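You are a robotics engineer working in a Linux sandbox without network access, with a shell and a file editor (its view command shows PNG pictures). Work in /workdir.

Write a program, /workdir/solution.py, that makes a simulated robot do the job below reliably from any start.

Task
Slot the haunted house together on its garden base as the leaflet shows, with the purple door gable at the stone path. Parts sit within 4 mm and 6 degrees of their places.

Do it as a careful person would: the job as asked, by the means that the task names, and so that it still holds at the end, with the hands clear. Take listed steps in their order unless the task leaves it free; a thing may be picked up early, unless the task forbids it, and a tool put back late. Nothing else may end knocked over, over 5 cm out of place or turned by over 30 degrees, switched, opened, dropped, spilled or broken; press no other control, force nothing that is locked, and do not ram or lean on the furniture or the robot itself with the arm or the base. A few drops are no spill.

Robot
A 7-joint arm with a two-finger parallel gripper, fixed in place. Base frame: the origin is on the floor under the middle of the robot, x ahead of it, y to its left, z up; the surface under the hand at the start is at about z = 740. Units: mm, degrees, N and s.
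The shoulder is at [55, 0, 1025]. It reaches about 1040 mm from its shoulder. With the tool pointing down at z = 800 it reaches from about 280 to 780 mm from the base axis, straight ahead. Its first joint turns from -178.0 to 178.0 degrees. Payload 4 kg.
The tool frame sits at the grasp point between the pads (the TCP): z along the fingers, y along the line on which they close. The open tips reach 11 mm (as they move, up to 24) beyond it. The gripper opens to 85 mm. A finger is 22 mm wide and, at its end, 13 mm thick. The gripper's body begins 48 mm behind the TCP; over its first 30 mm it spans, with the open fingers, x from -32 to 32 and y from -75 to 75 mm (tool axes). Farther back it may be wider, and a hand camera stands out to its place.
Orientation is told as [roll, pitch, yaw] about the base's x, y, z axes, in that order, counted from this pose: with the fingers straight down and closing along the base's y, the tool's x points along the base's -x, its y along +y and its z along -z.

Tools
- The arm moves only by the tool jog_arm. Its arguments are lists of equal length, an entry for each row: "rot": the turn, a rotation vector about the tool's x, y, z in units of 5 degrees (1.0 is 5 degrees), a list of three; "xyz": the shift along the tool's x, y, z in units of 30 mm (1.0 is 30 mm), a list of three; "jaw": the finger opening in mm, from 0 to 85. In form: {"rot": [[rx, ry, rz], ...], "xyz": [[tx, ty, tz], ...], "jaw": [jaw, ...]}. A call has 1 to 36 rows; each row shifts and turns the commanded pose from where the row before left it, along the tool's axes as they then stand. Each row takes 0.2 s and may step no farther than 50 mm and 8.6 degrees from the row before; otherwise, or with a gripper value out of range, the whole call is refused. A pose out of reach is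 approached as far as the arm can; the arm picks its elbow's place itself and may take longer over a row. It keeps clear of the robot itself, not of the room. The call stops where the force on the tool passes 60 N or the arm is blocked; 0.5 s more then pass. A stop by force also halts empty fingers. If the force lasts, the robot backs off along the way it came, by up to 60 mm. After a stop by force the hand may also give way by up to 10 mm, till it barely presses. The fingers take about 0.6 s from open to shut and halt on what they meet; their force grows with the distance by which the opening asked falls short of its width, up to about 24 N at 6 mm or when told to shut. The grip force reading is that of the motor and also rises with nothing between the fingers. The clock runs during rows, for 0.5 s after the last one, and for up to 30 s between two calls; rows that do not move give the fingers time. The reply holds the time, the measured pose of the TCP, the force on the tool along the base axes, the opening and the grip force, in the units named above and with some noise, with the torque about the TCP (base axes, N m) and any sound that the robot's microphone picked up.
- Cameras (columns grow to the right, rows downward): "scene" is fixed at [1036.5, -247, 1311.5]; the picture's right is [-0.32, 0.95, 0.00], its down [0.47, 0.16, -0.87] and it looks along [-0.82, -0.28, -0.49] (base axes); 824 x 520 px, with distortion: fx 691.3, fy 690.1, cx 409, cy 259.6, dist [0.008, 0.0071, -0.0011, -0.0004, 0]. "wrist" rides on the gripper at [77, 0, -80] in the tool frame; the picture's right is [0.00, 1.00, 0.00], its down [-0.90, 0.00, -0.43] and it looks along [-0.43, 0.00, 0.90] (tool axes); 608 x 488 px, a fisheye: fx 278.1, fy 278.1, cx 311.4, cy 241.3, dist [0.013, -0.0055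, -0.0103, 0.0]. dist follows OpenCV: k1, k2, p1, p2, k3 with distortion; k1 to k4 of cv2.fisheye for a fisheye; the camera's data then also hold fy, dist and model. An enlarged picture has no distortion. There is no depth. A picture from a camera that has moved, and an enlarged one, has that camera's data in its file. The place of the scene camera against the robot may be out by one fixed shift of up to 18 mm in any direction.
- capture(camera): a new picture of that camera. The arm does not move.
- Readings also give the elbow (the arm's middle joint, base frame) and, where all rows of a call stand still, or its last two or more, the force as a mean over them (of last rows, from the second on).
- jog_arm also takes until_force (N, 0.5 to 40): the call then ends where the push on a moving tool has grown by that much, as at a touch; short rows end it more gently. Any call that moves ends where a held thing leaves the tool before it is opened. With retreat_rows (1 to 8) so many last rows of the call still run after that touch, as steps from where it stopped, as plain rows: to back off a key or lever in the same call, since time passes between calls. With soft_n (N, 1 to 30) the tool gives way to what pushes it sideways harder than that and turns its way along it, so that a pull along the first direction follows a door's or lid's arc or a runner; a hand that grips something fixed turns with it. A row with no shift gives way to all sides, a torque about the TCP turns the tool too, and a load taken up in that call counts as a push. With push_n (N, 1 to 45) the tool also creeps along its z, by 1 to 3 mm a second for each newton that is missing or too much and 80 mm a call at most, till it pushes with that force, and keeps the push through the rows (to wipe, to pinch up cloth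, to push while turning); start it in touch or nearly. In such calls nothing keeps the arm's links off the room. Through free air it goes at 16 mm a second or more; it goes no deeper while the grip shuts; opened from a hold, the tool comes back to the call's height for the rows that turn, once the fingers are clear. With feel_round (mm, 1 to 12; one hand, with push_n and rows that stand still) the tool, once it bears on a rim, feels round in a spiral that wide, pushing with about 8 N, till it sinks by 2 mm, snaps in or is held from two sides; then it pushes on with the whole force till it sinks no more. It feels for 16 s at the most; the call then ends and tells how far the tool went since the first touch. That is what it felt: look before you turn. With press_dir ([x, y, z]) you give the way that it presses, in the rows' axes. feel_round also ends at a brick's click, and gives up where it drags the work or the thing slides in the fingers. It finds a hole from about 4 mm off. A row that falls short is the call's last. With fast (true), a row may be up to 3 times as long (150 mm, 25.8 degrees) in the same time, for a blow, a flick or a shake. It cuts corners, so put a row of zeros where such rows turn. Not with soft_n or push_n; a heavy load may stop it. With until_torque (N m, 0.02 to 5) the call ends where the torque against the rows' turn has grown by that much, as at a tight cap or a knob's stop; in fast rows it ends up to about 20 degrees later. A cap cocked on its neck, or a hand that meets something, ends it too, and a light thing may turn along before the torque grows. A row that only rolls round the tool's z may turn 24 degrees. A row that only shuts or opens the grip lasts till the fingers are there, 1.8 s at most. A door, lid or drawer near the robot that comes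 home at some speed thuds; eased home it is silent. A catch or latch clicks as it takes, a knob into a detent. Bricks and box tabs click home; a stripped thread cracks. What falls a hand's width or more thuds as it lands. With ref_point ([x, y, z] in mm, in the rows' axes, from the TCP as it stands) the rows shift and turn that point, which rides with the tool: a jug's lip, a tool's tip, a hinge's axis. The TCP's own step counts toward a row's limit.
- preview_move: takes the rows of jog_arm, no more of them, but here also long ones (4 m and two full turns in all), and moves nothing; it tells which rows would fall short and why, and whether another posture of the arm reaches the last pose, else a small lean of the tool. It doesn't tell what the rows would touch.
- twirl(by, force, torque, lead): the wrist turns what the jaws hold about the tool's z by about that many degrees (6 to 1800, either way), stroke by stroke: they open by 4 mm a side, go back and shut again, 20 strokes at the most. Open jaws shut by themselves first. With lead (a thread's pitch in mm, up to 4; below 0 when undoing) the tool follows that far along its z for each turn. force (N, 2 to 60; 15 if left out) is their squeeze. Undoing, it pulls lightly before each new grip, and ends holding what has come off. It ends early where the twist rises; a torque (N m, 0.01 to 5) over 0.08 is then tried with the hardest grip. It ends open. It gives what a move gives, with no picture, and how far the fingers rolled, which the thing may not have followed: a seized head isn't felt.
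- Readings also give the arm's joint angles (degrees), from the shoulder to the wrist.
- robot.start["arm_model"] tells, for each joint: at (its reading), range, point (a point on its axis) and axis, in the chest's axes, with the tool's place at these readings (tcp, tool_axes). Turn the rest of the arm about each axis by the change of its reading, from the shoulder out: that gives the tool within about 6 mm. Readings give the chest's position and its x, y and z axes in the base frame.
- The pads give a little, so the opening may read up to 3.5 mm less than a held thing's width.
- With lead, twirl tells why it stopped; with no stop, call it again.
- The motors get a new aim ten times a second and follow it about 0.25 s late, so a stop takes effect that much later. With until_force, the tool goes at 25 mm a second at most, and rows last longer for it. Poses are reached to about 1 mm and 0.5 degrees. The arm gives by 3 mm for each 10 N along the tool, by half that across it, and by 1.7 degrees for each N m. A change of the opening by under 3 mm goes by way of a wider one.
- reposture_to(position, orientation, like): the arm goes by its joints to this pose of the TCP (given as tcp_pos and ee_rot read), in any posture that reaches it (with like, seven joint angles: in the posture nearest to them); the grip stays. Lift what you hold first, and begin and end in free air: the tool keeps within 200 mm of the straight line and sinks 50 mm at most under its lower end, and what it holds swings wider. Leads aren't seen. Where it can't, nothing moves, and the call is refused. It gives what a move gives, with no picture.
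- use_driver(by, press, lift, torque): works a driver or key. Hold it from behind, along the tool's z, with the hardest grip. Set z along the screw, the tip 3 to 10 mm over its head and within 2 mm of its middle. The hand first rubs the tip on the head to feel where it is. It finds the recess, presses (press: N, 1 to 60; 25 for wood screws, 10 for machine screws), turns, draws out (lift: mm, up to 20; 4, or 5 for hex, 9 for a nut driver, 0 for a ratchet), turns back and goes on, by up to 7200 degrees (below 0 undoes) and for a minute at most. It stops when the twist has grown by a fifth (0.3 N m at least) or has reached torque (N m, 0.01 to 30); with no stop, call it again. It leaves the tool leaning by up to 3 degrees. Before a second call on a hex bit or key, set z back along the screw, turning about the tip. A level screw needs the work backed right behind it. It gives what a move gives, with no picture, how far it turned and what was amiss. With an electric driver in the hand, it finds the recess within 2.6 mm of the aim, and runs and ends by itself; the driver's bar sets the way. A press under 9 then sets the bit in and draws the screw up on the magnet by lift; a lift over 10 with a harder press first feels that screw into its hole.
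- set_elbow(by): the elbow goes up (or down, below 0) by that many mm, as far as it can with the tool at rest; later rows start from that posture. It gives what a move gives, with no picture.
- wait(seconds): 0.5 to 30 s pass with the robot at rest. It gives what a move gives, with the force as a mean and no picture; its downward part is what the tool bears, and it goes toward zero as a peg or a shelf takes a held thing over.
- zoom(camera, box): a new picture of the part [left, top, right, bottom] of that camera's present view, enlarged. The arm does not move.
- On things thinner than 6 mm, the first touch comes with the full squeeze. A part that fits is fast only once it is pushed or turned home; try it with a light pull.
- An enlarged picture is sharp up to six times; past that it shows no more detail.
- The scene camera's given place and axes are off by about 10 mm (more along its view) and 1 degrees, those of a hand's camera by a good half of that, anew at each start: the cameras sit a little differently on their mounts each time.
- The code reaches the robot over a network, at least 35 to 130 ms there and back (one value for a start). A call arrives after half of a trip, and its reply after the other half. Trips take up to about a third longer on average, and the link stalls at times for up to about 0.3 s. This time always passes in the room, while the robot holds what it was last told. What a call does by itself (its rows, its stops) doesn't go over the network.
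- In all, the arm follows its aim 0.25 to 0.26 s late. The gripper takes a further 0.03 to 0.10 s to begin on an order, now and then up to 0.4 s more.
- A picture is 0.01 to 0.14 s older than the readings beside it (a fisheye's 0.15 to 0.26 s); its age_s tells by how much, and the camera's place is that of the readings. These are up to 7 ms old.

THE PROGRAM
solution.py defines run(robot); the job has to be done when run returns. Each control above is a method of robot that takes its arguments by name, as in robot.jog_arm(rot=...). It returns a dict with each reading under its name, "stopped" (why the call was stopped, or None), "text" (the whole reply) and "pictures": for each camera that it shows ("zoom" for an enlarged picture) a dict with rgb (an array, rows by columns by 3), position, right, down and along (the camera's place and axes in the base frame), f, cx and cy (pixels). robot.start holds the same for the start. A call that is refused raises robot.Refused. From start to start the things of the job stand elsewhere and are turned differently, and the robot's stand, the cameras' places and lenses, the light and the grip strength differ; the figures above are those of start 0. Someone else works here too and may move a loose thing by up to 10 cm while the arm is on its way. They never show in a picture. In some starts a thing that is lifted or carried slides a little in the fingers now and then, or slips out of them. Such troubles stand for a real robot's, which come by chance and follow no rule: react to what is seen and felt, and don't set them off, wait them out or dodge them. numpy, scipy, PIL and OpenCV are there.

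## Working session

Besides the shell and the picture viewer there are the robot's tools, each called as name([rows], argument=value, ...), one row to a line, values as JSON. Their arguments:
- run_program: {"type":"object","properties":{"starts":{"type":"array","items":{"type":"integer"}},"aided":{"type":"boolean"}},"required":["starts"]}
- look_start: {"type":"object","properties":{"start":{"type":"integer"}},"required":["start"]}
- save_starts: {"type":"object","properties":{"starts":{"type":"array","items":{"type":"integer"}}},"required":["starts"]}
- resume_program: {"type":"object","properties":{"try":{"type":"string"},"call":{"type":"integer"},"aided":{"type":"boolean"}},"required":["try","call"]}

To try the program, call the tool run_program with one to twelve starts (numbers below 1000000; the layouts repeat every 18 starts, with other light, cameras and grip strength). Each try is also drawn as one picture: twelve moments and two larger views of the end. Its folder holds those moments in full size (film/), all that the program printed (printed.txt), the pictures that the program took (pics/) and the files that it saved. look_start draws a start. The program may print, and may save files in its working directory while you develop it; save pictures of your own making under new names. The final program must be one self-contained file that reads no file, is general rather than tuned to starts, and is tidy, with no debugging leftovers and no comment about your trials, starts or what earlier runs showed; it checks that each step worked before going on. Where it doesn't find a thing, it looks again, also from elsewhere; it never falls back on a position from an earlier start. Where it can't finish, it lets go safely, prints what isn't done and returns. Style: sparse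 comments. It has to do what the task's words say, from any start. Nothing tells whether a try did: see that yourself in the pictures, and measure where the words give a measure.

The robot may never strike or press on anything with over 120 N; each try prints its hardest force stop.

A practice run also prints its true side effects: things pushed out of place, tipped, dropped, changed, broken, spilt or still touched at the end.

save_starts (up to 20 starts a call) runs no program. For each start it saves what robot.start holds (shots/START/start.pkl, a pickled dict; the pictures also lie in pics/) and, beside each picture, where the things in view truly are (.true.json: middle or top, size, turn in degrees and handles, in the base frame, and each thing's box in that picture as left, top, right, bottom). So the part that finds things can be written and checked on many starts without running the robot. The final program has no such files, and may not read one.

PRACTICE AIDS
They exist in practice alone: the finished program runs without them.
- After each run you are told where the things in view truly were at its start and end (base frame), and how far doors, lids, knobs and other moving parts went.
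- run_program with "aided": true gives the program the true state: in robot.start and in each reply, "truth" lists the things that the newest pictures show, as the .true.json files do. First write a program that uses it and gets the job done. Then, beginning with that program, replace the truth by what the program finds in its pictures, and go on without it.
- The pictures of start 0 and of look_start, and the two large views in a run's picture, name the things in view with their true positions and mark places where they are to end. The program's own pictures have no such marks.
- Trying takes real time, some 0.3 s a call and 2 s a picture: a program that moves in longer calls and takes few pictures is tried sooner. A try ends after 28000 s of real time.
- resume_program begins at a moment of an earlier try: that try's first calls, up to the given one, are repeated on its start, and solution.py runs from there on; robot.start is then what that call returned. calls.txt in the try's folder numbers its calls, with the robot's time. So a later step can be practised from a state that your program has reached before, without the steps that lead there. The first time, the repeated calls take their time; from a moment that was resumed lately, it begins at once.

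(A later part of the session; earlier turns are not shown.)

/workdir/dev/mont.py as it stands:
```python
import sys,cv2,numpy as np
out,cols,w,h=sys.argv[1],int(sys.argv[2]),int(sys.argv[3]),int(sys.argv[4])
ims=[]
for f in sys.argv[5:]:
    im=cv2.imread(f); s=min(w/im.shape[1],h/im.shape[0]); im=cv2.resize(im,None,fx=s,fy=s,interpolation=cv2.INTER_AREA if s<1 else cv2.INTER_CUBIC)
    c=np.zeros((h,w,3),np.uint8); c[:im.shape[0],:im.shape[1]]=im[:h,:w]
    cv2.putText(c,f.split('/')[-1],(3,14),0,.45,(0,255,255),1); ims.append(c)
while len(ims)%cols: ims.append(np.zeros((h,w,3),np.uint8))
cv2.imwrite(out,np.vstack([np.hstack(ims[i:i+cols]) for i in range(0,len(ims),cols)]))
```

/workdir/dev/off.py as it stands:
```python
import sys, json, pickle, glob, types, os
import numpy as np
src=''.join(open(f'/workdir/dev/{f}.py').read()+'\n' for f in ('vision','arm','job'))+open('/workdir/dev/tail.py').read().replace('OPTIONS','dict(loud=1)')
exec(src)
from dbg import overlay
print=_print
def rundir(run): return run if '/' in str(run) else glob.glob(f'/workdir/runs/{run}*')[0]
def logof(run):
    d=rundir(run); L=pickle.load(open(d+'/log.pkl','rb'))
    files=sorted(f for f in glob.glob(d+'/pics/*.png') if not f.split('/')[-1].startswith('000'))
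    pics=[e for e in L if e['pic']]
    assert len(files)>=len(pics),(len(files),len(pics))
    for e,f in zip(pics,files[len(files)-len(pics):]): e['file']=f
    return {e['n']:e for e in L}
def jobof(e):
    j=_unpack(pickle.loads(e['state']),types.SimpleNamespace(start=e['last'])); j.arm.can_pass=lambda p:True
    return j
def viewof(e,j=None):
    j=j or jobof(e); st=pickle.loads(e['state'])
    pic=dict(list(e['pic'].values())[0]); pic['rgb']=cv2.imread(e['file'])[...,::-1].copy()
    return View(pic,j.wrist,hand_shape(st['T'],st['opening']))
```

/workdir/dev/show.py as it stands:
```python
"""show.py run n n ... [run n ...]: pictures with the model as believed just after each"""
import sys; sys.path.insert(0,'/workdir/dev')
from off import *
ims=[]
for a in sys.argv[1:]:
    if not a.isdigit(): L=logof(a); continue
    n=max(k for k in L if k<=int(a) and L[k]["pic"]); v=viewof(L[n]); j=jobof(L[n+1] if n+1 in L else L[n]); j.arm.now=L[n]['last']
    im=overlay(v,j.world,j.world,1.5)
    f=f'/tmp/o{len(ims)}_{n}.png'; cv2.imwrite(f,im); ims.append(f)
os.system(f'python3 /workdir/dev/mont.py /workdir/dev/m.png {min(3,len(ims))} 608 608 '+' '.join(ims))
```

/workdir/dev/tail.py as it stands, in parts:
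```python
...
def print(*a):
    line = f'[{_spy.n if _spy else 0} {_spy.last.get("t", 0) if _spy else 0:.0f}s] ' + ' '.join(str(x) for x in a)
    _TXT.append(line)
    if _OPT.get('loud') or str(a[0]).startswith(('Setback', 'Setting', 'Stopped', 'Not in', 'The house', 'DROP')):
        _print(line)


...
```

```bash
cd /workdir; for s in 1 5 7 11; do echo == $s; sed -n '/DROP/,$p' runs/016_start$s/dbg.txt | grep -v preview | cut -c1-200; done
```

```text
== 1
[26 49s] DROP window gable 1 0.26 [ 222. -608.  904.]
[27 51s]     !! 27 heard: thud
[30 55s]   relocate base 0.68 [ 0.01  0.1   0.    0.    0.   -0.03]
[32 62s]   relocate base 0.45 [ 0.47 -0.03  0.    0.    0.   -0.04]
[33 62s] find base 0.59 0.15 [ 437.6 -544.   755.3    0.     0.   117.1]
[35 65s] find base 0.64 0.68 [ 378.8 -554.3  755.3    0.     0.    79.5]
[37 67s]   relocate base 0.65 [ 0.68 -0.1   0.    0.    0.    0.08]
[39 73s]   relocate base 0.46 [-0.23  0.46  0.    0.    0.   -0.07]
[40 73s] find base 0.59 0.10 [ 435.7 -544.3  755.3    0.     0.   119.6]
[42 77s] find base 0.64 0.68 [ 379.  -554.3  755.3    0.     0.    79.5]
[44 79s]   relocate base 0.67 [0.82 0.54 0.   0.   0.   0.04]
[46 85s]   relocate base 0.45 [ 0.03  0.05  0.    0.    0.   -0.03]
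[47 85s] find base 0.59 0.14 [ 442.4 -549.   755.3    0.     0.   113.2]
[49 89s] find base 0.64 0.68 [ 378.8 -554.3  755.3    0.     0.    79.5]
[51 91s]   relocate base 0.65 [0.81 0.26 0.   0.   0.   0.06]
[53 97s]   relocate base 0.46 [ 0.59  0.35  0.    0.    0.   -0.03]
[54 97s] find base 0.59 0.11 [ 436.5 -543.7  755.3    0.     0.   118.7]
[56 101s] find base 0.64 0.69 [ 379.  -554.1  755.3    0.     0.    79.5]
[58 103s]   relocate base 0.68 [ 0.27  0.79  0.    0.    0.   -0.01]
[60 109s]   relocate base 0.45 [ 0.33  0.14  0.    0.    0.   -0.  ]
[61 109s] find base 0.58 0.07 [ 430.1 -543.5  755.3    0.     0.   122.9]
[63 113s] find base 0.64 0.67 [ 378.7 -554.3  755.3    0.     0.    79.5]
[65 115s]   relocate base 0.59 [ 0.94 -0.03  0.    0.    0.    0.02]
[67 121s]   relocate base 0.46 [-0.05  0.38  0.    0.    0.   -0.01]
[68 121s] find base 0.60 0.08 [ 433.7 -543.8  755.3    0.     0.   120.7]
[70 125s] find base 0.65 0.69 [ 378.9 -554.6  755.3    0.     0.    79.5]
[72 127s]   relocate base 0.66 [ 1.    0.59  0.    0.    0.   -0.  ]
[74 133s]   relocate base 0.43 [ 0.29  0.16  0.    0.    0.   -0.  ]
[75 133s] find base 0.59 0.08 [ 429.7 -543.3  755.3    0.     0.   123.1]
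[77 137s] find base 0.64 0.68 [ 378.9 -554.4  755.3    0.     0.    79.5]
[79 139s]   relocate base 0.60 [0.83 0.34 0.   0.   0.   0.03]
[81 145s]   relocate base 0.44 [-0.03  0.45  0.    0.    0.   -0.06]
[82 145s] find base 0.60 0.10 [ 436.4 -543.7  755.3    0.     0.   120.1]
[84 149s] find base 0.64 0.69 [ 379.  -554.5  755.3    0.     0.    79.5]
[86 151s]   relocate base 0.68 [ 0.65  0.52  0.    0.    0.   -0.03]
[88 157s]   relocate base 0.45 [ 0.46 -0.19  0.    0.    0.    0.03]
[89 157s] find base 0.59 0.07 [ 419.7 -543.5  755.3    0.     0.   128.9]
[91 161s] find base 0.64 0.67 [ 378.9 -554.5  755.3    0.     0.    79.5]
[93 163s]   relocate base 0.69 [0.62 0.41 0.   0.   0.   0.07]
[95 169s]   relocate base 0.47 [ 0.48  0.42  0.    0.    0.   -0.04]
[96 169s] find base 0.59 0.17 [ 438.2 -544.4  755.3    0.     0.   116.3]
[98 173s] find base 0.64 0.68 [ 378.8 -554.4  755.3    0.     0.    79.5]
[100 175s]   relocate base 0.61 [1.13 0.32 0.   0.   0.   0.03]
[102 181s]   relocate base 0.46 [-0.02  0.48  0.    0.    0.   -0.04]
[103 181s] find base 0.59 0.17 [ 441.1 -545.5  755.3    0.     0.   112.7]
[105 185s] find base 0.64 0.68 [ 378.9 -554.2  755.3    0.     0.    79.5]
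[107 187s]   relocate base 0.61 [ 0.51  0.43  0.    0.    0.   -0.  ]
[109 193s]   relocate base 0.46 [0.72 0.11 0.   0.   0.   0.01]
[110 193s] find base 0.59 0.16 [ 441.4 -545.4  755.3    0.     0.   112.7]
[112 197s] find base 0.64 0.68 [ 378.7 -554.3  755.3    0.     0.    79.6]
[114 199s]   relocate base 0.61 [ 0.39  0.37  0.    0.    0.   -0.01]
[116 205s]   relocate base 0.46 [ 0.13  0.11  0.    0.    0.   -0.05]
[117 205s] find base 0.59 0.14 [ 439.6 -545.4  755.3    0.     0.   114.8]
[119 209s] find base 0.64 0.68 [ 378.8 -554.4  755.3    0.     0.    79.5]
[121 211s]   relocate base 0.63 [0.75 0.1  0.   0.   0.   0.05]
[123 217s]   relocate base 0.46 [ 0.25  0.37  0.    0.    0.   -0.04]
[124 217s] find base 0.59 0.13 [ 435.2 -544.2  755.3    0.     0.   117.3]
[126 220s] find base 0.64 0.68 [ 379.  -554.2  755.3    0.     0.    79.5]
[126 220s] Setback: the window gable would not go in
[134 230s] guess window gable [0.12 0.12] [ 320.6 -570.9  809.7]
[134 230s] guess window gable [0.2  0.85 0.85] [ 341.8 -621.1  756.3]
[138 239s] inspect window gable 0.90 [ 341.  -620.9  756.7] [[0.0, 0.0, 1.0], [0.91, -0.42, -0.0]]
[138 239s]      truth: est-true [ 0.2 -1.6 -0. ] tilt est/true 90.0 90 
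[139 239s] plan window gable cost 131 stage 2>2 on base way 1 70.9 at [54. 35.] tilt 0 0 stretch 634 597 twist -52 49
[141 244s]   relocate window gable 0.89 [ 0.04  0.    0.05 -0.    0.03 -0.  ]
[143 250s]   relocate window gable 0.92 [-0.03 -0.   -0.51  0.   -0.12  0.  ]
[148 257s]   at grip False [ 0.41  0.12 -0.63  0.14 -0.18  0.18] [-0.6, -0.4, 1.0]
[149 259s]   grip 70.9 26.1 [1.5, -1.5, 6.6]
[150 259s]   hold 0.81 [0.81] [ 2.08  0.47 -0.24 -0.09  0.42 -2.48]
[150 259s]      truth: est-true [-0.1 -0.8 -0.5] tilt est/true 89.7 90 
[152 261s]   hold 0.81 [0.81] [ 0.49  0.15  0.07  0.09 -0.19 -0.04]
[152 261s]      truth: est-true [-0.4 -1.6 -0.7] tilt est/true 89.5 90 
[155 269s]   laid 12.000004118543302 [-0.68 -0.26 -0.46] 70.9
[161 278s] inspect window gable 0.87 [ 413.7 -504.9  757.1] [[-0.0, -0.01, 1.0], [0.19, 0.98, 0.01]]
[161 278s]      truth: est-true [ 0.2 -1.2  0.2] tilt est/true 89.7 90 
[162 278s] plan window gable cost 54 stage 2>0 on base way 2 4 at [  0. 138.] tilt 50 0 stretch 461 652 twist 39 -35
[164 284s]   relocate window gable 0.79 [ 0.25  0.01 -0.73  0.   -0.19 -0.  ]
[166 290s]   relocate window gable 0.75 [-0.21 -0.   -0.09 -0.    0.1   0.  ]
[170 296s]   at grip False [ 0.19 -0.77  1.09  0.2  -0.33  0.28] [-0.3, -0.9, 0.3]
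[172 302s]   grip 4.0 22.1 [0.4, -0.6, 1.0]
[173 302s]   hold 0.23 [0.1  0.22 0.19 0.2  0.23 0.23 0.22] [  0.12   0.1  -12.33   0.14  -0.22  -0.06]
[173 302s]      truth: est-true [ 0.3 -2.7 -3.3] tilt est/true 49.8 53 <<<<<
[175 304s]   hold 0.29 [0.26 0.29 0.28] [-0.13  0.01  1.68  0.03  0.2  -0.01]
[175 304s]      truth: est-true [-0.8 -2.3 -1. ] tilt est/true 49.9 52 <<<<<
[177 312s]   relocate base 0.84 [-3.57 -6.75  0.    0.    0.   -0.17]
[179 317s]   relocate base 0.86 [-0.01 -0.07  0.    0.    0.   -0.  ]
[180 317s]   hold 0.83 [0.67 0.83 0.82] [ 0.14 -0.08 -3.59  1.01 -0.41 -0.19]
[180 317s]      truth: est-true [ 0.4 -0.1 -5. ] tilt est/true 1.2 2 <<<<<
[184 322s]   entry [-0.13 -0.57 13.92] [-0.32 -0.21  0.29]
[185 326s]   down True [-0.84  0.52 -3.09] [-0.2, -0.1, 0.1]
[186 326s]   relocate base 0.80 [-0.39  0.41  0.    0.    0.    0.  ]
[187 326s]   hold 0.92 [0.74 0.74 0.92] [ 0.21  0.28  2.01 -0.24 -0.12  0.06]
[187 326s]      truth: est-true [ 0.2  0.2 -2.9] tilt est/true 0.3 0 <<<<<
[187 326s]   seated True [ 0.08 -0.21 -1.08]
[191 331s]   relocate base 0.85 [-0.07  0.05  0.    0.    0.   -0.01]
[192 331s]   check 0.91 [ 0.42 -0.22 -0.17 -0.17 -0.08  0.51]
[194 337s] The house is together.
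== 5
[26 50s] DROP window gable 1 0.76 [ 204. -655.  904.]
[27 51s]     !! 27 heard: thud
[30 54s]   relocate base 0.78 [-0.17 -0.22  0.    0.    0.   -0.03]
[32 60s]   relocate base 0.79 [0.24 0.04 0.   0.   0.   0.02]
[32 60s] Setback: the window gable slipped
[40 72s] guess window gable [0.06 0.27] [  16.7 -671.   803.2]
[40 72s] guess window gable [0.9  0.9  0.91] [ 194.2 -581.8  756.8]
[44 81s] inspect window gable 0.82 [ 193.8 -581.9  757.7] [[0.01, -0.02, 1.0], [-0.1, 0.99, 0.02]]
[44 81s]      truth: est-true [0.1 0.2 0. ] tilt est/true 89.1 90 
[45 81s] plan window gable cost 133 stage 2>2 on base way 1 70.9 at [54. 35.] tilt 1 0 stretch 621 597 twist 88 58
[47 86s]   relocate window gable 0.89 [ 0.21 -0.01  0.19  0.    0.04  0.  ]
[49 92s]   relocate window gable 0.91 [-0.21  0.   -0.19 -0.   -0.02 -0.  ]
[54 99s]   at grip False [ 0.34  0.76  0.59 -0.05 -0.09  0.21] [0.5, -0.4, 1.6]
[55 100s]   grip 70.9 28.9 [-0.1, -0.7, 5.7]
[56 100s]   hold 0.81 [0.81] [ 1.25  0.    0.09 -0.07  0.06 -3.04]
[56 100s]      truth: est-true [-0.1 -0.1 -0. ] tilt est/true 89.9 90 
[58 102s]   hold 0.83 [0.83] [-0.07  0.16 -0.14  0.02  0.09 -0.04]
[58 102s]      truth: est-true [-0.2 -0.1  0.2] tilt est/true 89.2 89 
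[61 108s]   laid 11.999986360070466 [0.14 0.36 0.68] 70.9
[67 117s] inspect window gable 0.81 [ 244.4 -580.9  757.1] [[0.0, -0.0, 1.0], [0.34, 0.94, 0.0]]
[67 117s]      truth: est-true [-0.5 -0.4  0.2] tilt est/true 90.0 90 
[68 117s] plan window gable cost 87 stage 2>0 on base way 2 4 at [  0. 138.] tilt 50 0 stretch 413 720 twist 48 79
[70 123s]   relocate window gable 0.91 [-0.21  0.   -0.66 -0.   -0.03 -0.  ]
[72 129s]   relocate window gable 0.88 [ 0.07 -0.   -0.21  0.    0.15  0.  ]
[75 134s]   at grip False [-0.83 -0.33  2.71 -0.1  -0.18  0.07] [-0.8, 0.0, 0.2]
[77 139s]   grip 4.3 25.0 [0.0, -0.1, 0.5]
[78 139s]   hold 0.81 [0.21 0.52 0.61 0.81 0.81 0.72 0.26] [  0.02   0.45 -12.11   0.88  -0.28  -0.42]
[78 139s]      truth: est-true [ 0.8  0.1 -4.1] tilt est/true 51.0 51 <<<<<
[80 141s]   hold 0.93 [0.65 0.92 0.93 0.92] [ 0.29 -0.13 -1.14  0.08  0.1   0.07]
[80 141s]      truth: est-true [ 1.   0.2 -5.6] tilt est/true 51.1 51 <<<<<
[82 147s]   relocate base 0.93 [ 1.04 -3.94  0.    0.    0.   -0.62]
[84 153s]   relocate base 0.92 [-0.23 -0.27  0.    0.    0.   -0.02]
[85 153s]   hold 0.92 [0.92 0.92 0.92 0.92] [-0.12 -0.26  2.55 -0.51 -0.18  0.17]
[85 153s]      truth: est-true [ 0.2 -0.2 -3.1] tilt est/true 0.7 1 <<<<<
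[88 157s]   entry [ 0.52  0.51 14.35] [-0.05 -0.26 -0.09]
[89 161s]   down True [ 0.45  0.76 -2.55] [-0.8, -0.6, -0.2]
[90 161s]   relocate base 0.85 [-0.17 -0.34  0.    0.    0.    0.  ]
[91 161s]   hold 0.93 [0.71 0.93 0.92 0.92] [-0.09 -0.07 -1.79 -0.29 -0.19  0.12]
[91 161s]      truth: est-true [ 0.5  0.2 -4.2] tilt est/true 0.4 0 <<<<<
[91 161s]   seated True [ 1.06  0.24 -4.35]
[95 166s]   relocate base 0.93 [-0.09  0.26  0.    0.    0.    0.04]
[96 166s]   check 0.90 [0.07 0.1  0.34 0.07 0.01 0.07]
[98 173s] The house is together.
== 7
[28 59s] DROP window gable 2 0.67 [ 292. -464.  817.]
[31 63s]     !! stopped in row 3: the held thing left the tool; the commanded pose is now the measured one
[31 63s] Setback: the arm was stopped in row 3: the held thing left the tool; the commanded pose is now the measured one
[39 73s] guess window gable [0.09 0.13] [ 133.2 -531.4  819.7]
[39 73s] guess window gable [0.85 0.85 0.85] [ 266.2 -408.8  752.5]
[43 81s] inspect window gable 0.70 [ 265.6 -408.4  752.3] [[0.02, 0.17, 0.99], [0.14, 0.98, -0.17]]
[43 81s]      truth: est-true [ 0.2 -0.4  0.3] tilt est/true 99.8 100 
[44 81s] plan window gable cost 150 stage 2>2 on base way 1 40 at [  0. -13.] tilt 10 0 stretch 471 584 twist -31 83
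[46 84s]   relocate window gable 0.90 [ 0.13 -0.04 -0.26 -0.    0.12 -0.02]
[48 90s]   relocate window gable 0.74 [-0.6  -0.03 -0.19 -0.    0.05 -0.01]
[53 97s]   at grip False [-1.22  0.82  3.54 -0.52  0.04 -0.21] [0.4, 0.0, -1.3]
[54 98s]   grip 39.9 30.1 [0.3, 0.2, 2.2]
[55 98s]   hold 0.58 [0.58] [-0.19 -0.3   0.34  0.63 -0.81 -0.07]
[55 98s]      truth: est-true [-0.5  0.2  0.1] tilt est/true 98.9 99 
[57 100s]   hold 0.67 [0.67] [-0.4   0.03  0.79  0.78 -0.27  0.47]
[57 100s]      truth: est-true [-0.9 -0.2 -0. ] tilt est/true 98.8 99 
[60 109s]   laid 14.075298660257886 [-0.85  1.44  4.61] 39.9
[66 119s] inspect window gable 0.86 [ 255.5 -542.7  757.2] [[0.0, -0.01, 1.0], [-0.93, -0.36, -0.0]]
[66 119s]      truth: est-true [-0.1 -0.5  0.2] tilt est/true 90.1 90 
[67 119s] plan window gable cost 54 stage 2>0 on base way 2 4 at [  0. 138.] tilt 50 0 stretch 663 545 twist 8 58
[69 123s]   relocate window gable 0.86 [ 0.16  0.   -0.16  0.   -0.19  0.  ]
[71 130s]   relocate window gable 0.81 [ 0.63  0.    0.17  0.   -0.19  0.  ]
[76 135s]   at grip True [-0.08  0.3  -6.63  0.2   0.13  0.04] [-0.1, 0.6, -0.3]
[76 135s] Setback: the grip missed the window gable
[83 145s] guess window gable [0.12 0.12 0.12 0.12] [ 298.3 -453.1  813.9]
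[83 145s] guess window gable [0.93 0.93 0.87] [ 256.  -543.   756.6]
[87 154s] inspect window gable 0.93 [ 255.7 -542.7  757.2] [[0.0, 0.0, 1.0], [-0.94, -0.35, 0.01]]
[87 154s]      truth: est-true [-0.  -0.5  0.1] tilt est/true 89.7 90 
[88 154s] plan window gable cost 84 stage 2>0 on base way 2 4 at [  0. 138.] tilt 50 0 stretch 661 545 twist 8 58
[90 158s]   relocate window gable 0.87 [-0.31 -0.    0.07  0.    0.1   0.  ]
[92 164s]   relocate window gable 0.78 [ 0.23  0.   -0.2  -0.   -0.07 -0.  ]
[96 170s]   at grip False [-0.47 -0.74  3.29 -0.2   0.05 -0.29] [-0.3, 0.2, 0.3]
[98 175s]   grip 4.0 26.7 [0.2, -0.3, 0.2]
[99 175s]   hold 0.67 [0.46 0.48 0.5  0.67 0.65 0.65 0.65] [ -0.2   -0.27 -12.91  -0.67   0.01   0.33]
[99 175s]      truth: est-true [-0.2 -1.4 -3.5] tilt est/true 50.5 52 <<<<<
[101 177s]   hold 0.86 [0.85 0.85 0.85 0.86] [-0.03  0.2   1.47 -0.36  0.11 -0.06]
[101 177s]      truth: est-true [ 0.2 -1.  -1.8] tilt est/true 50.7 52 
[103 184s]   relocate base 0.94 [-0.39  0.41  0.    0.    0.    0.01]
[105 190s]   relocate base 0.92 [-0.07 -0.31  0.    0.    0.    0.03]
[106 190s]   hold 0.93 [0.78 0.92 0.93 0.93] [ 0.08  0.34  0.79  0.34  0.17 -0.22]
[106 190s]      truth: est-true [ 0.1  0.1 -1.1] tilt est/true 0.3 0 
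[109 193s]   entry [ 0.27  0.47 13.47] [-0.2   0.03  0.05]
[110 196s]   down True [ 0.69  1.31 -0.93] [0.0, 0.3, 0.9]
[111 196s]   relocate base 0.92 [ 0.22  0.64  0.    0.    0.   -0.05]
[112 196s]   hold 0.93 [0.93 0.93 0.92 0.92] [ 0.08 -0.3  -1.01  0.37 -0.56  0.02]
[112 196s]      truth: est-true [-0.2  0.1 -2.2] tilt est/true 0.8 1 
[112 196s]   seated True [-1.12 -0.06 -1.93]
[116 202s]   relocate base 0.92 [ 0.19  0.38  0.    0.    0.   -0.04]
[117 202s]   check 0.87 [ 0.1  -0.13  0.3  -0.04  0.01  0.09]
[119 208s] The house is together.
== 11
[26 48s] DROP window gable 1 0.89 [ 331. -630.  905.]
[27 50s]     !! 27 heard: thud
[30 52s]   relocate base 0.89 [ 0.28  0.04  0.    0.    0.   -0.03]
[32 58s]   relocate base 0.86 [-0.15 -0.02  0.    0.    0.    0.02]
[32 58s] Setback: the window gable slipped
[40 70s] guess window gable [0.04 0.  ] [ 355.9 -656.   810.3]
[40 70s] guess window gable [0.9 0.9 0.9] [ 285.3 -585.8  756.9]
[44 78s] inspect window gable 0.77 [ 284.9 -585.9  757.8] [[0.0, -0.0, 1.0], [-0.52, 0.85, 0.0]]
[44 78s]      truth: est-true [-0.6  0.4 -0.3] tilt est/true 89.8 90 
[45 78s] plan window gable cost 127 stage 2>2 on base way 1 70.9 at [54. 35.] tilt 0 0 stretch 662 685 twist -75 -8
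[47 84s]   relocate window gable 0.78 [ 0.22 -0.    0.23  0.    0.01  0.  ]
[49 90s]   relocate window gable 0.70 [ 0.53 -0.    0.16  0.    0.01  0.  ]
[51 94s]   at grip False [ 0.92  1.29  0.62  0.15 -0.16 -0.21] [-0.6, -0.1, 0.5]
[52 96s]   grip 71.1 22.7 [-0.4, -0.9, 4.8]
[53 96s]   hold 0.53 [0.53] [-1.2   0.34  0.37 -0.66 -0.19  0.88]
[53 96s]      truth: est-true [0.4 0.4 0.6] tilt est/true 89.3 90 
[55 98s]   hold 0.62 [0.62] [-0.13 -0.05  0.16  0.29 -0.01  0.3 ]
[55 98s]      truth: est-true [-0.4 -0.2 -0. ] tilt est/true 89.6 90 
[58 105s]   laid 11.999999967139274 [ 0.53 -0.53  0.01] 71.1
[64 113s] inspect window gable 0.88 [ 259.4 -593.4  757.3] [[0.0, -0.0, 1.0], [-0.98, -0.19, 0.0]]
[64 113s]      truth: est-true [-0.5 -0.1 -0.2] tilt est/true 89.9 90 
[65 113s] plan window gable cost 94 stage 2>1 on rack way 2 4 at [  0. 138.] tilt 50 0 stretch 663 587 twist -1 -90
[67 119s]   relocate window gable 0.85 [-0.17  0.   -0.31  0.   -0.04 -0.  ]
[69 125s]   relocate window gable 0.84 [ 0.29  0.   -0.73  0.   -0.02 -0.  ]
[71 129s]   at grip False [ 0.05  0.48  2.13 -0.1  -0.14 -0.06] [-0.2, 0.6, -0.4]
[73 134s]   grip 4.1 19.2 [-0.1, 0.0, 0.0]
[74 134s]   hold -0.00 [-0.03 -0.02 -0.   -0.02 -0.03 -0.05 -0.06] [ 0.  0. -0.  0.  0. -0.]
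[74 134s]      truth: est-true [-0.7 -2.8  8.7] tilt est/true 49.8 52 <<<<<
[76 136s]   hold -0.01 [-0.02 -0.02 -0.01 -0.02 -0.05 -0.05 -0.06] [-0.14 -0.12 -2.91 -0.11  0.12  0.08]
[76 136s]      truth: est-true [ 0.2 -1.7  6. ] tilt est/true 49.9 52 <<<<<
[78 144s]   relocate rack 0.89 [ 0.44 -0.96  0.    0.    0.   -0.05]
[80 149s]   relocate rack 0.89 [ 0.19  0.3   0.    0.    0.   -0.03]
[81 149s]   hold 0.91 [0.61 0.78 0.78 0.91 0.91 0.9  0.9 ] [ 0.18  0.09 -7.06 -0.62 -0.35  0.06]
[81 149s]      truth: est-true [-0.  -0.1 -1.4] tilt est/true 0.6 1 
[85 154s]   entry [ 0.26 -0.15 13.47] [ 0.13 -0.12  0.32]
[86 157s]   down True [ 0.52  0.58 -1.23] [0.0, 0.1, -0.5]
[87 157s]   relocate rack 0.89 [ 0.32  0.13  0.    0.    0.   -0.21]
[88 157s]   hold 0.93 [0.76 0.77 0.78 0.93 0.93 0.93 0.92] [ 0.04 -0.01 -0.6   0.23 -0.04 -0.04]
[88 157s]      truth: est-true [-0.5  0.4 -1.7] tilt est/true 0.1 0 
[88 157s]   seated True [-0.22 -0.15 -1.83]
[92 163s]   relocate rack 0.87 [-0.08 -0.05  0.    0.    0.    0.06]
[93 163s]   check 0.90 [ 0.   -0.18 -0.26 -0.13  0.02  0.4 ]
[94 163s] plan window gable cost 49 stage 1>0 on base way 0 4 at [ 0. 94.] tilt 24 24 stretch 583 712 twist -90 77
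[96 166s]   relocate rack 0.88 [ 0.38 -0.15  0.    0.    0.    0.03]
[98 167s]   relocate rack 0.89 [-0.11  0.01  0.    0.    0.    0.01]
[101 173s]   at grip False [ 0.43  0.37  0.42 -0.   -0.1   0.01] [0.5, 0.0, 0.1]
[102 174s]   grip 4.1 19.1 [0.1, -0.8, -0.1]
[103 174s]   hold 0.88 [0.88] [-0.05  0.15  0.04 -0.03  0.04  0.02]
[103 174s]      truth: est-true [-0.1  0.1  0.2] tilt est/true 0.1 0 
[105 176s]   hold 0.85 [0.85 0.85 0.85 0.85 0.69 0.67 0.65 0.6  0.35 0.16 0.13 0.15 0.09 0.09 0.03] [-0.37 -0.09  0.66  0.1  -0.2  -0.  ]
[105 176s]      truth: est-true [-0.5  0.4  0.1] tilt est/true 0.2 0 
[108 186s]   relocate base 0.92 [-0.96  2.8   0.    0.    0.    1.09]
[110 192s]   relocate base 0.90 [-0.29 -0.76  0.    0.    0.    0.11]
[111 192s]   hold 0.88 [0.88 0.88 0.84 0.82 0.82 0.82 0.82 0.32 0.3  0.19 0.14 0.2  0.1  0.1  0.04] [-0.03 -0.55 -0.38  0.01  0.11  0.14]
[111 192s]      truth: est-true [-0.4  0.3  0.3] tilt est/true 0.2 0 
[114 196s]   entry [-0.45 -0.26 13.91] [-0.16  0.14  0.15]
[115 199s]   down True [-0.44  0.06  0.31] [-0.7, -0.7, -0.5]
[116 199s]   relocate base 0.83 [-0.    0.02  0.    0.    0.   -0.02]
[117 199s]   hold 0.88 [0.88 0.88 0.88 0.88 0.82 0.7  0.67 0.36 0.33 0.21 0.17 0.23 0.17 0.16 0.1 ] [ 0.14  0.01 -0.11 -0.   -0.05  0.02]
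[117 199s]      truth: est-true [-0.3  0.4  0.4] tilt est/true 0.2 0 
[117 199s]   seated True [-0.23  0.04  0.2 ]
[121 206s]   relocate base 0.91 [-0.27 -0.45  0.    0.    0.    0.02]
[122 206s]   check 0.93 [-0.07 -0.22  0.05 -0.09  0.07 -0.19]
[124 214s] The house is together.
```

```bash
cd /workdir; for s in 3 6 8; do echo == $s; sed -n '/DROP/,$p' runs/016_start$s/dbg.txt | grep -v preview | cut -c1-200 | head -12; done; python3 dev/show.py 016_start3 39 41 43 016_start6 35 37 39 016_start8 38 40 42; python3 dev/slip.py -c runs/01[1-5]_* | cut -c1-200
```

```text
== 3
[29 52s] DROP window gable 1 0.43 [ 254. -560.  901.]
[30 54s]     !! 30 heard: thud
[33 57s]   relocate base 0.91 [ 0.46  0.29  0.    0.    0.   -0.09]
[35 63s]   relocate base 0.86 [-0.35 -0.29  0.    0.    0.    0.06]
[35 63s] Setback: the window gable slipped
[43 74s] guess window gable [0.13 0.  ] [ 399.1 -633.4  807.9]
[43 74s] guess window gable [0.11 0.1  0.09] [ 399.6 -755.5  751. ]
[43 74s] guess window gable [0.29 0.23 0.27 0.23 0.   0.11] [ 372.9 -763.9  773.8]
[49 97s] guess window gable [0.04 0.2 ] [ 152.8 -523.   810.8]
[49 97s] guess window gable [0.08 0.17 0.13] [ 383.8 -800.5  745.2]
[49 97s] guess window gable [0.35 0.11 0.25 0.18 0.13 0.35] [ 379.3 -778.9  777.8]
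[55 132s] guess window gable [0.07 0.  ] [ 396.  -622.1  810.2]
== 6
[25 48s] DROP window gable 0 0.47 [ 477. -528.  838.]
[29 54s]   relocate base 0.84 [-0.8   0.23  0.    0.    0.   -0.04]
[31 61s]   relocate base 0.68 [ 0.79 -0.33  0.    0.    0.    0.04]
[31 61s] Setback: the window gable slipped
[39 73s] guess window gable [0.1  0.17] [ 500.1 -553.5  810.7]
[39 73s] guess window gable [0.12 0.1  0.28] [ 693.2 -257.4  737. ]
[39 73s] guess window gable [0.08 0.12 0.14 0.21 0.11 0.14] [ 718.7 -540.1  807.7]
[45 96s] guess window gable [0.13 0.23] [ 506.6 -546.9  815.2]
[45 96s] guess window gable [0.1  0.17 0.22] [ 748.4 -202.7  740.8]
[45 96s] guess window gable [0.06 0.   0.   0.   0.1  0.06] [ 639.7 -628.6  794. ]
[51 131s] guess window gable [0.09 0.13] [ 495.8 -550.7  811. ]
[51 131s] guess window gable [0.   0.   0.23] [ 449.7 -546.3  760.2]
== 8
[28 49s] DROP window gable 0 0.81 [ 109. -610.  881.]
[29 50s]     !! 29 heard: thud
[32 55s]   relocate base 0.93 [-0.04 -0.37  0.    0.    0.   -0.02]
[34 61s]   relocate base 0.86 [ 0.03  0.06  0.    0.    0.   -0.06]
[34 61s] Setback: the window gable slipped
[42 72s] guess window gable [0.12 0.11] [ 318.9 -686.5  813.9]
[42 72s] guess window gable [0.29 0.09 0.1 ] [ 352.9 -749.5  755. ]
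[42 72s] guess window gable [0.17 0.19 0.19 0.26 0.17 0.15] [ 242.2 -820.3  780.3]
[48 94s] guess window gable [0.05 0.11] [ 110.6 -605.6  809.7]
[48 94s] guess window gable [0.07 0.07 0.09] [ 138.  -897.6  752. ]
[48 94s] guess window gable [0.36 0.31 0.07 0.24 0.06 0.32] [ 270.  -818.5  802.9]
[54 128s] guess window gable [0.07 0.16] [ 110.8 -603.2  802.6]
011_start0 19 38.0 window gable [-1.6 -0.  62.7] tilt 0 z 873.7 open 4.3 20.5 [0.6, -0.4, -0.1] 5 uf <<< [-1.8 -0.3 18. ] 
011_start0 20 42.4 window gable [-1.8  0.3 68.3] tilt 1 z 1002.3 open 4.3 20.0 [-0.8, 0.5, -0.4] 19  <<< [-0.1  0.3  5.6] 
011_start10 139 223.9 house side [ 1.3  0.1 36.3] tilt 1 z 959.3 open 3.9 32.1 [-0.3, -0.8, 0.5] 36  <<< [ 0.8 -0.4  5.4] 
011_start10 172 277.3 house roof [ 1.6 -0.3 52.2] tilt 0 z 988.2 open 19.5 35.9 [-0.6, 0.7, -0.6] 22  <<< [ 0.7 -0.5  5.8] 
011_start10 234 378.2 bare tree [-7.7  0.7 43.1] tilt 0 z 839.7 open 4.3 33.0 [-2.0, 1.1, 3.0] 32 uf <<< [-3.6  0.7 21.9] 
011_start10 240 384.6 bare tree [-7.3  0.1 29.6] tilt 1 z 826.4 open 4.3 32.0 [-0.3, 2.7, 3.4] 4  <<< [  3.5  -0.7 -10.1] stopped in row 4: the arm was blocked; t
012_start12 48 76.5 door gable [-29.7  -0.3  46.6] tilt 0 z 873.3 open 3.8 37.4 [0.6, 0.5, -0.8] 5 uf <<< [-5.6 -0.4  8.8] 
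012_start12 49 80.7 door gable [-30.8  -0.1  50.6] tilt 2 z 1004.2 open 3.8 38.0 [-0.4, -0.7, -0.7] 18  <<< [-1.1  0.2  3.9] 
012_start2 123 160.1 door gable [-0.   0.  50.6] tilt 3 z 879.5 open 3.7 20.4 [-0.5, 0.3, 0.2] 5  <<< [1.3 0.1 6.1] 
012_start2 128 164.6 door gable [ 4.4 -0.3 61.6] tilt 1 z 872.0 open 3.7 20.3 [0.8, -0.5, 0.4] 14 uf <<< [ 4.9 -0.1 11.8] stopped in row 6: the force on the tool 
012_start2 175 239.9 house side [ 0.2  0.3 34.6] tilt 0 z 957.6 open 3.9 19.9 [0.3, 0.2, -0.8] 25  <<< [0.4 0.5 3.4] 
012_start2 204 281.6 house roof [ 0.9 -0.1 51.8] tilt 0 z 987.8 open 19.7 24.3 [-1.0, -0.4, -1.1] 21  <<< [ 0.1 -0.5  5.2] 
012_start4 120 191.8 house side [-0.8  0.1 34.1] tilt 0 z 959.1 open 4.0 24.4 [-0.7, -0.8, -0.2] 23  <<< [-0.7  0.3  2.4] 
012_start4 176 277.1 ghost [ 1.2  0.2 25.6] tilt 0 z 979.6 open 4.1 23.9 [-0.7, -0.4, 0.5] 21  <<< [ 0.9 -0.1  2.7] 
012_start9 132 213.1 house roof [-0.  -0.3 48.9] tilt 1 z 988.9 open 19.8 27.6 [-0.3, 0.7, -1.0] 28  <<< [0.1 0.1 2.9] 
012_start9 160 251.1 ghost [-3.9 -0.  24.8] tilt 1 z 980.1 open 4.3 24.3 [0.7, 0.7, -0.5] 22  <<< [-0.7 -0.1  3.1] Traceback (most recent call last):
  File "/workdir/dev/slip.py", line 21, in <module>
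    for d in sys.argv[1+only:]: trace(d,only)
                                ~~~~~^^^^^^^^
  File "/workdir/dev/slip.py", line 5, in trace
    L=pickle.load(open(d+'/log.pkl','rb')); prev=None
                  ~~~~^^^^^^^^^^^^^^^^^^^
FileNotFoundError: [Errno 2] No such file or directory: 'runs/013_start7/log.pkl'
```

View /workdir/dev/m.png

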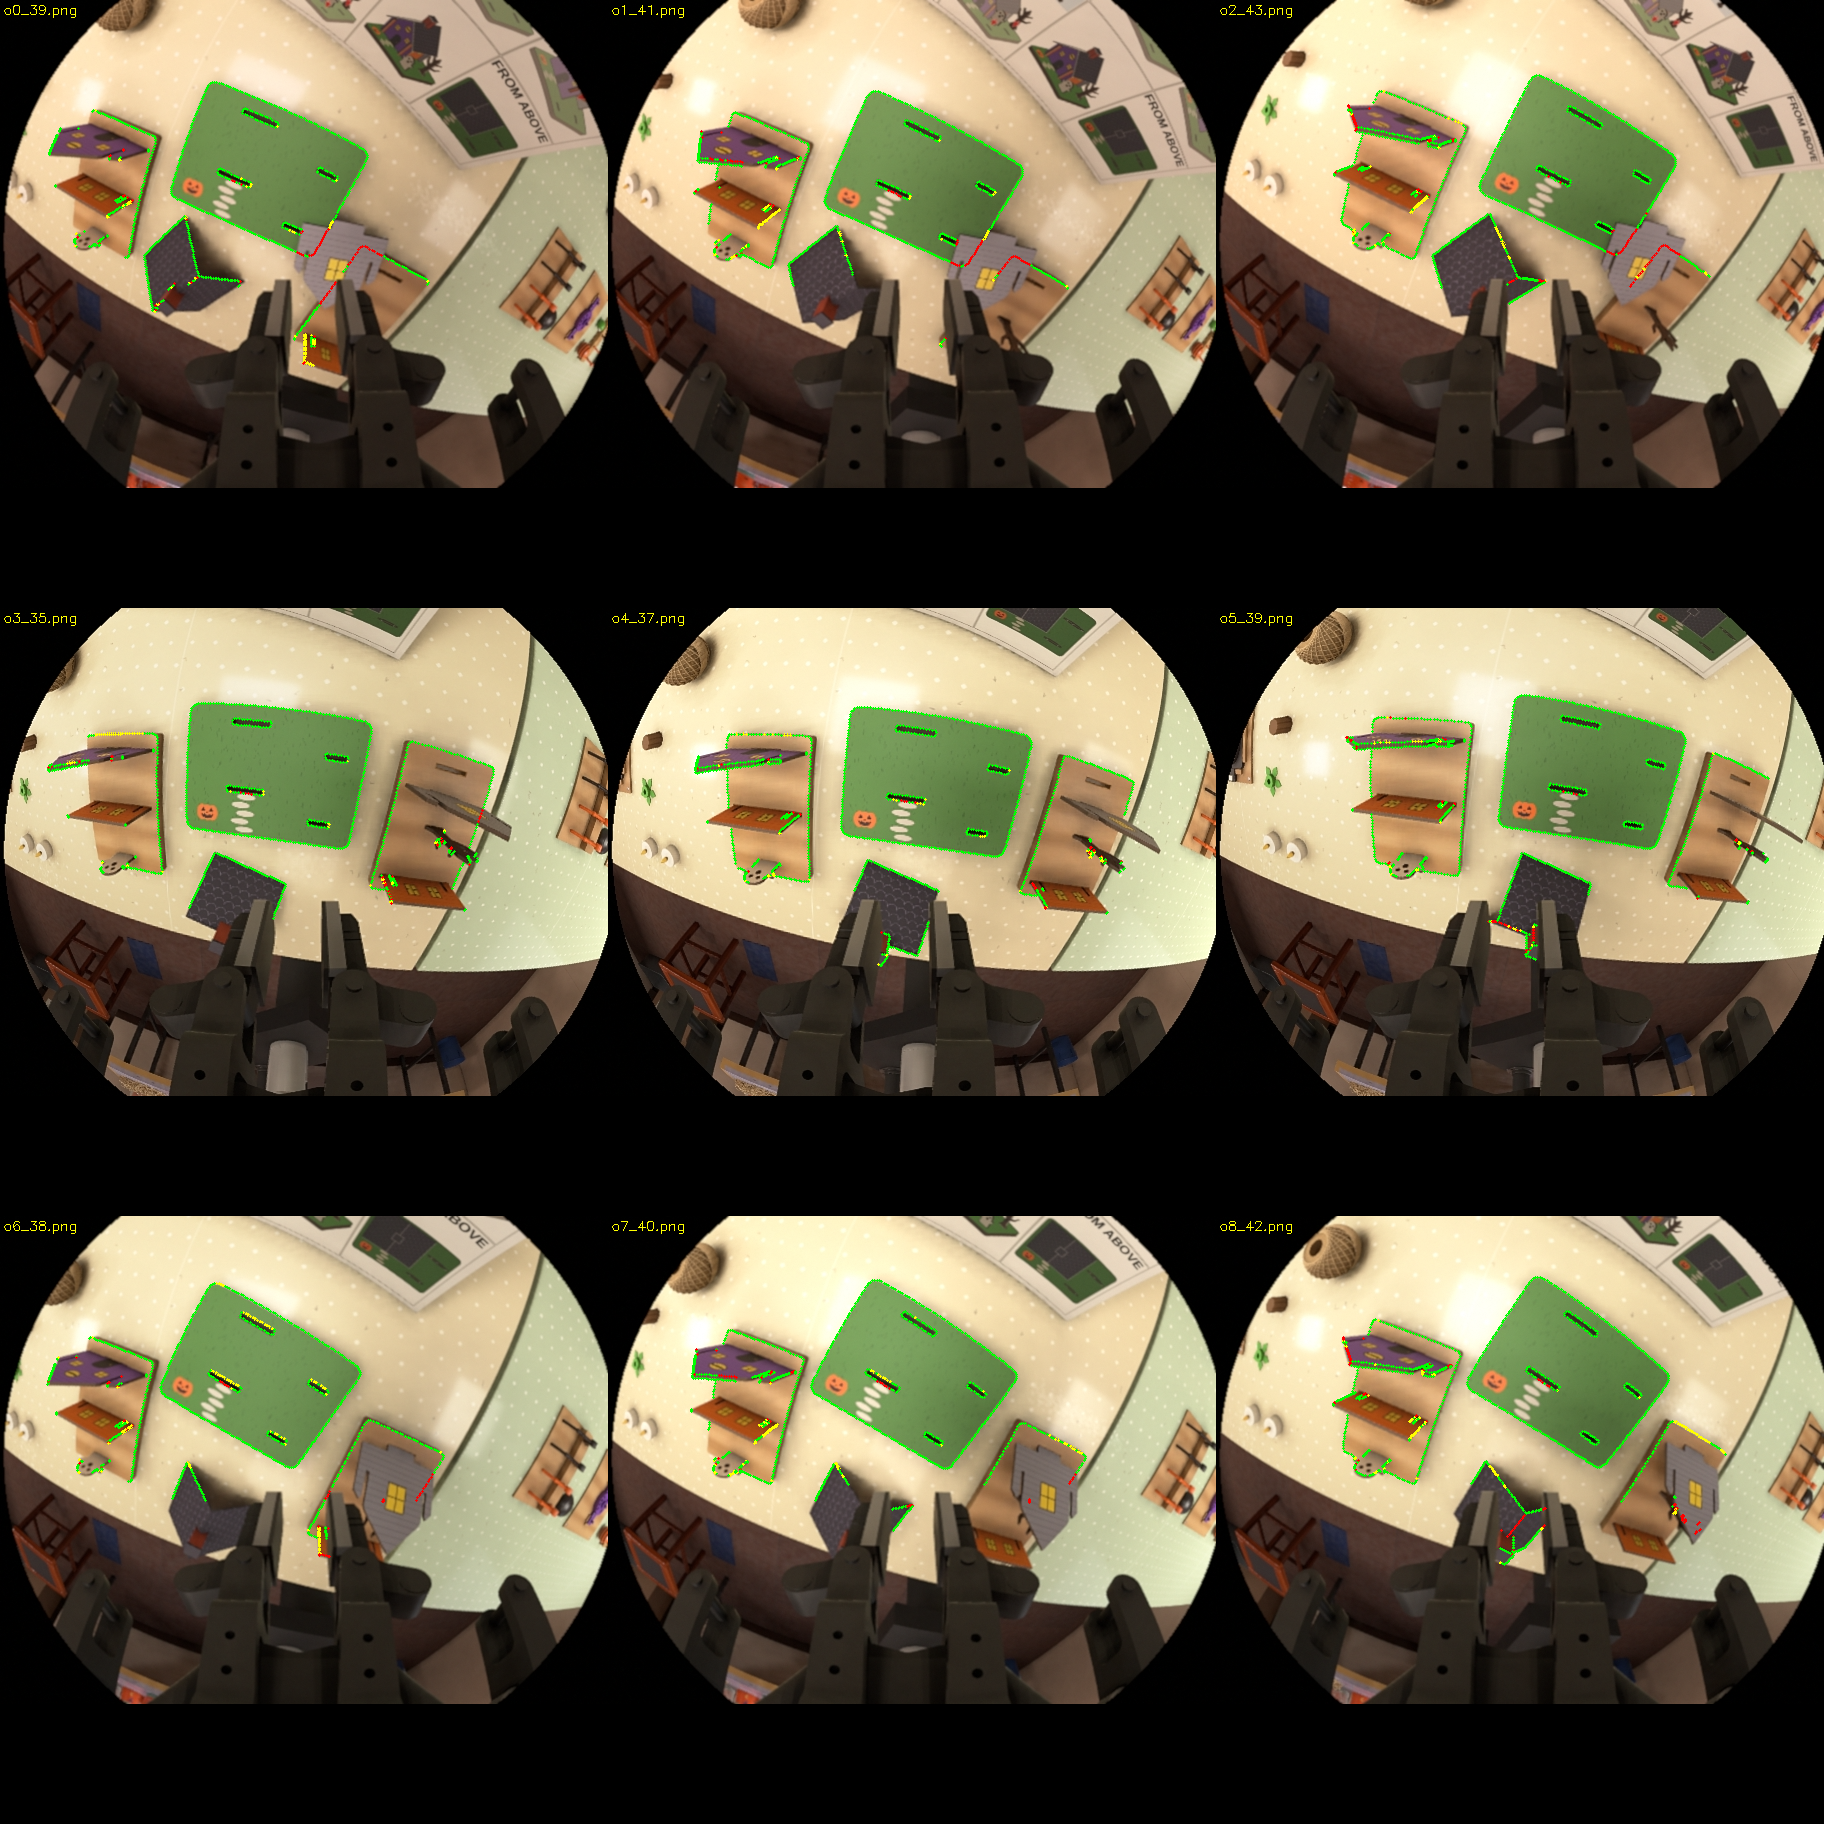

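```bash
cd /workdir; grep -h -i -E "left the tool|slipped|slid in" runs/01[0-5]_*/printed.txt runs/01[0-5]_*/dbg.txt 2>/dev/null | head -0; for d in runs/01[0-5]_*; do [ -f $d/log.pkl ] && python3 - <<E
import pickle
L=pickle.load(open('$d/log.pkl','rb'))
ev=[(e['n'],round(e['last']['t']),[round(x) for x in e['last']['tcp_pos']]) for e in L if e['name']=='jog_arm' and e['last'].get('stopped') and 'left the tool' in e['last']['stopped']]
print('$d',len(L),ev)
E
done; python3 dev/slip.py -c runs/014* runs/015* | cut -c1-170; python3 dev/mont.py dev/m.png 5 360 400 dev/r_*.png; python3 -c "
import cv2,glob
for f in sorted(glob.glob('/workdir/dev/r_*.png')): print(f,cv2.imread(f).shape)"; grep -n "r_" dev/*.py | grep png
```

```text
runs/010_start16 39 []
runs/011_start0 30 [(30, 65, [349, -543, 961])]
runs/011_start10 283 []
runs/011_start15 159 []
runs/011_start9 7 []
runs/012_start1 217 []
runs/012_start11 215 []
runs/012_start12 203 [(203, 308, [123, -498, 981])]
runs/012_start13 105 []
runs/012_start14 215 []
runs/012_start2 280 []
runs/012_start3 265 []
runs/012_start4 206 [(206, 320, [18, -635, 997])]
runs/012_start5 202 []
runs/012_start6 206 []
runs/012_start8 321 []
runs/012_start9 248 []
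runs/014_start13 539 []
runs/014_start7 239 []
runs/015_start0 308 []
runs/015_start10 114 [(26, 59, [246, -634, 996]), (48, 96, [124, -611, 784]), (72, 141, [143, -644, 780]), (100, 196, [204, -651, 985])]
runs/015_start12 185 [(26, 54, [166, -582, 996])]
runs/015_start15 242 []
runs/015_start16 242 []
runs/015_start17 290 [(201, 339, [366, -520, 981])]
runs/015_start2 373 [(29, 62, [243, -518, 997]), (117, 220, [290, -525, 786]), (144, 269, [286, -496, 925])]
runs/015_start4 235 []
015_start0 27 58.9 window gable [-1.7 -0.7 81.5] tilt 0 z 892.5 open 4.0 19.5 [-0.3, -0.2, 0.4] 25 uf <<< [-0.6 -0.1 41.6] stopped in row 24: the force on the tool
015_start0 79 111.6 window gable [-1.8 -2.  81.2] tilt 1 z 892.2 open 4.0 20.4 [-0.4, 1.4, 0.7] 1 uf <<< [-0.3 -2.3 -0. ] 
015_start0 225 331.4 house roof [ 0.6 -1.5 53.7] tilt 1 z 850.7 open 19.7 24.0 [0.2, 0.1, -0.7] 5 uf <<< [-0.  -1.6  7.7] 
015_start17 149 259.0 house roof [-0.9  0.2 49.1] tilt 0 z 988.1 open 19.7 28.3 [0.8, 0.4, -0.9] 34  <<< [0.1 0.  2.7] 
015_start17 173 293.2 ghost [-3.3 -0.3 29.6] tilt 0 z 815.8 open 3.9 24.7 [0.9, 1.5, -0.4] 5 uf <<< [-1.2 -0.1  8.8] 
015_start17 254 422.0 bare tree [ 0.2  0.5 40.6] tilt 0 z 836.6 open 4.0 26.2 [0.2, 0.2, 0.2] 5 uf <<< [-0.4  0.3 16.5] 
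015_start2 200 364.4 door gable [ 0.6 -0.4 50.9] tilt 0 z 866.9 open 3.6 20.2 [-0.3, 0.2, -1.6] 5 uf <<< [ 0.4 -0.4 12.6] 
015_start4 64 117.1 door gable [-8.6 -0.  41.7] tilt 1 z 996.6 open 3.9 24.3 [0.6, -0.7, -0.7] 17  <<< [-1.4 -0.1  4.7] 
015_start4 90 158.7 house side [ 0.3 -0.3 33.5] tilt 0 z 955.5 open 4.1 24.2 [0.4, 0.6, -0.3] 25  <<< [ 0.3 -0.4  4.3] 
015_start4 123 210.6 house side [-0.1 -0.4 35.5] tilt 0 z 904.5 open 3.7 24.6 [0.4, -0.9, -0.5] 2 uf <<< [ 0.1 -0.3  5.8] 
015_start4 174 289.3 ghost [ 0.2 -0.1 35.6] tilt 0 z 815.6 open 4.1 23.8 [0.3, -0.4, -0.6] 5 uf <<< [-0.1 -0.1 15.3] 
/workdir/dev/r_bare_tree.png (673, 361, 3)
/workdir/dev/r_door_gable.png (853, 721, 3)
/workdir/dev/r_ghost.png (451, 361, 3)
/workdir/dev/r_house_side.png (469, 721, 3)
/workdir/dev/r_window_gable.png (853, 721, 3)
dev/fit2.py:35:        cv2.imwrite('dev/r_'+tag.replace(' ','_')+'.png',im); ims.append(im)
```

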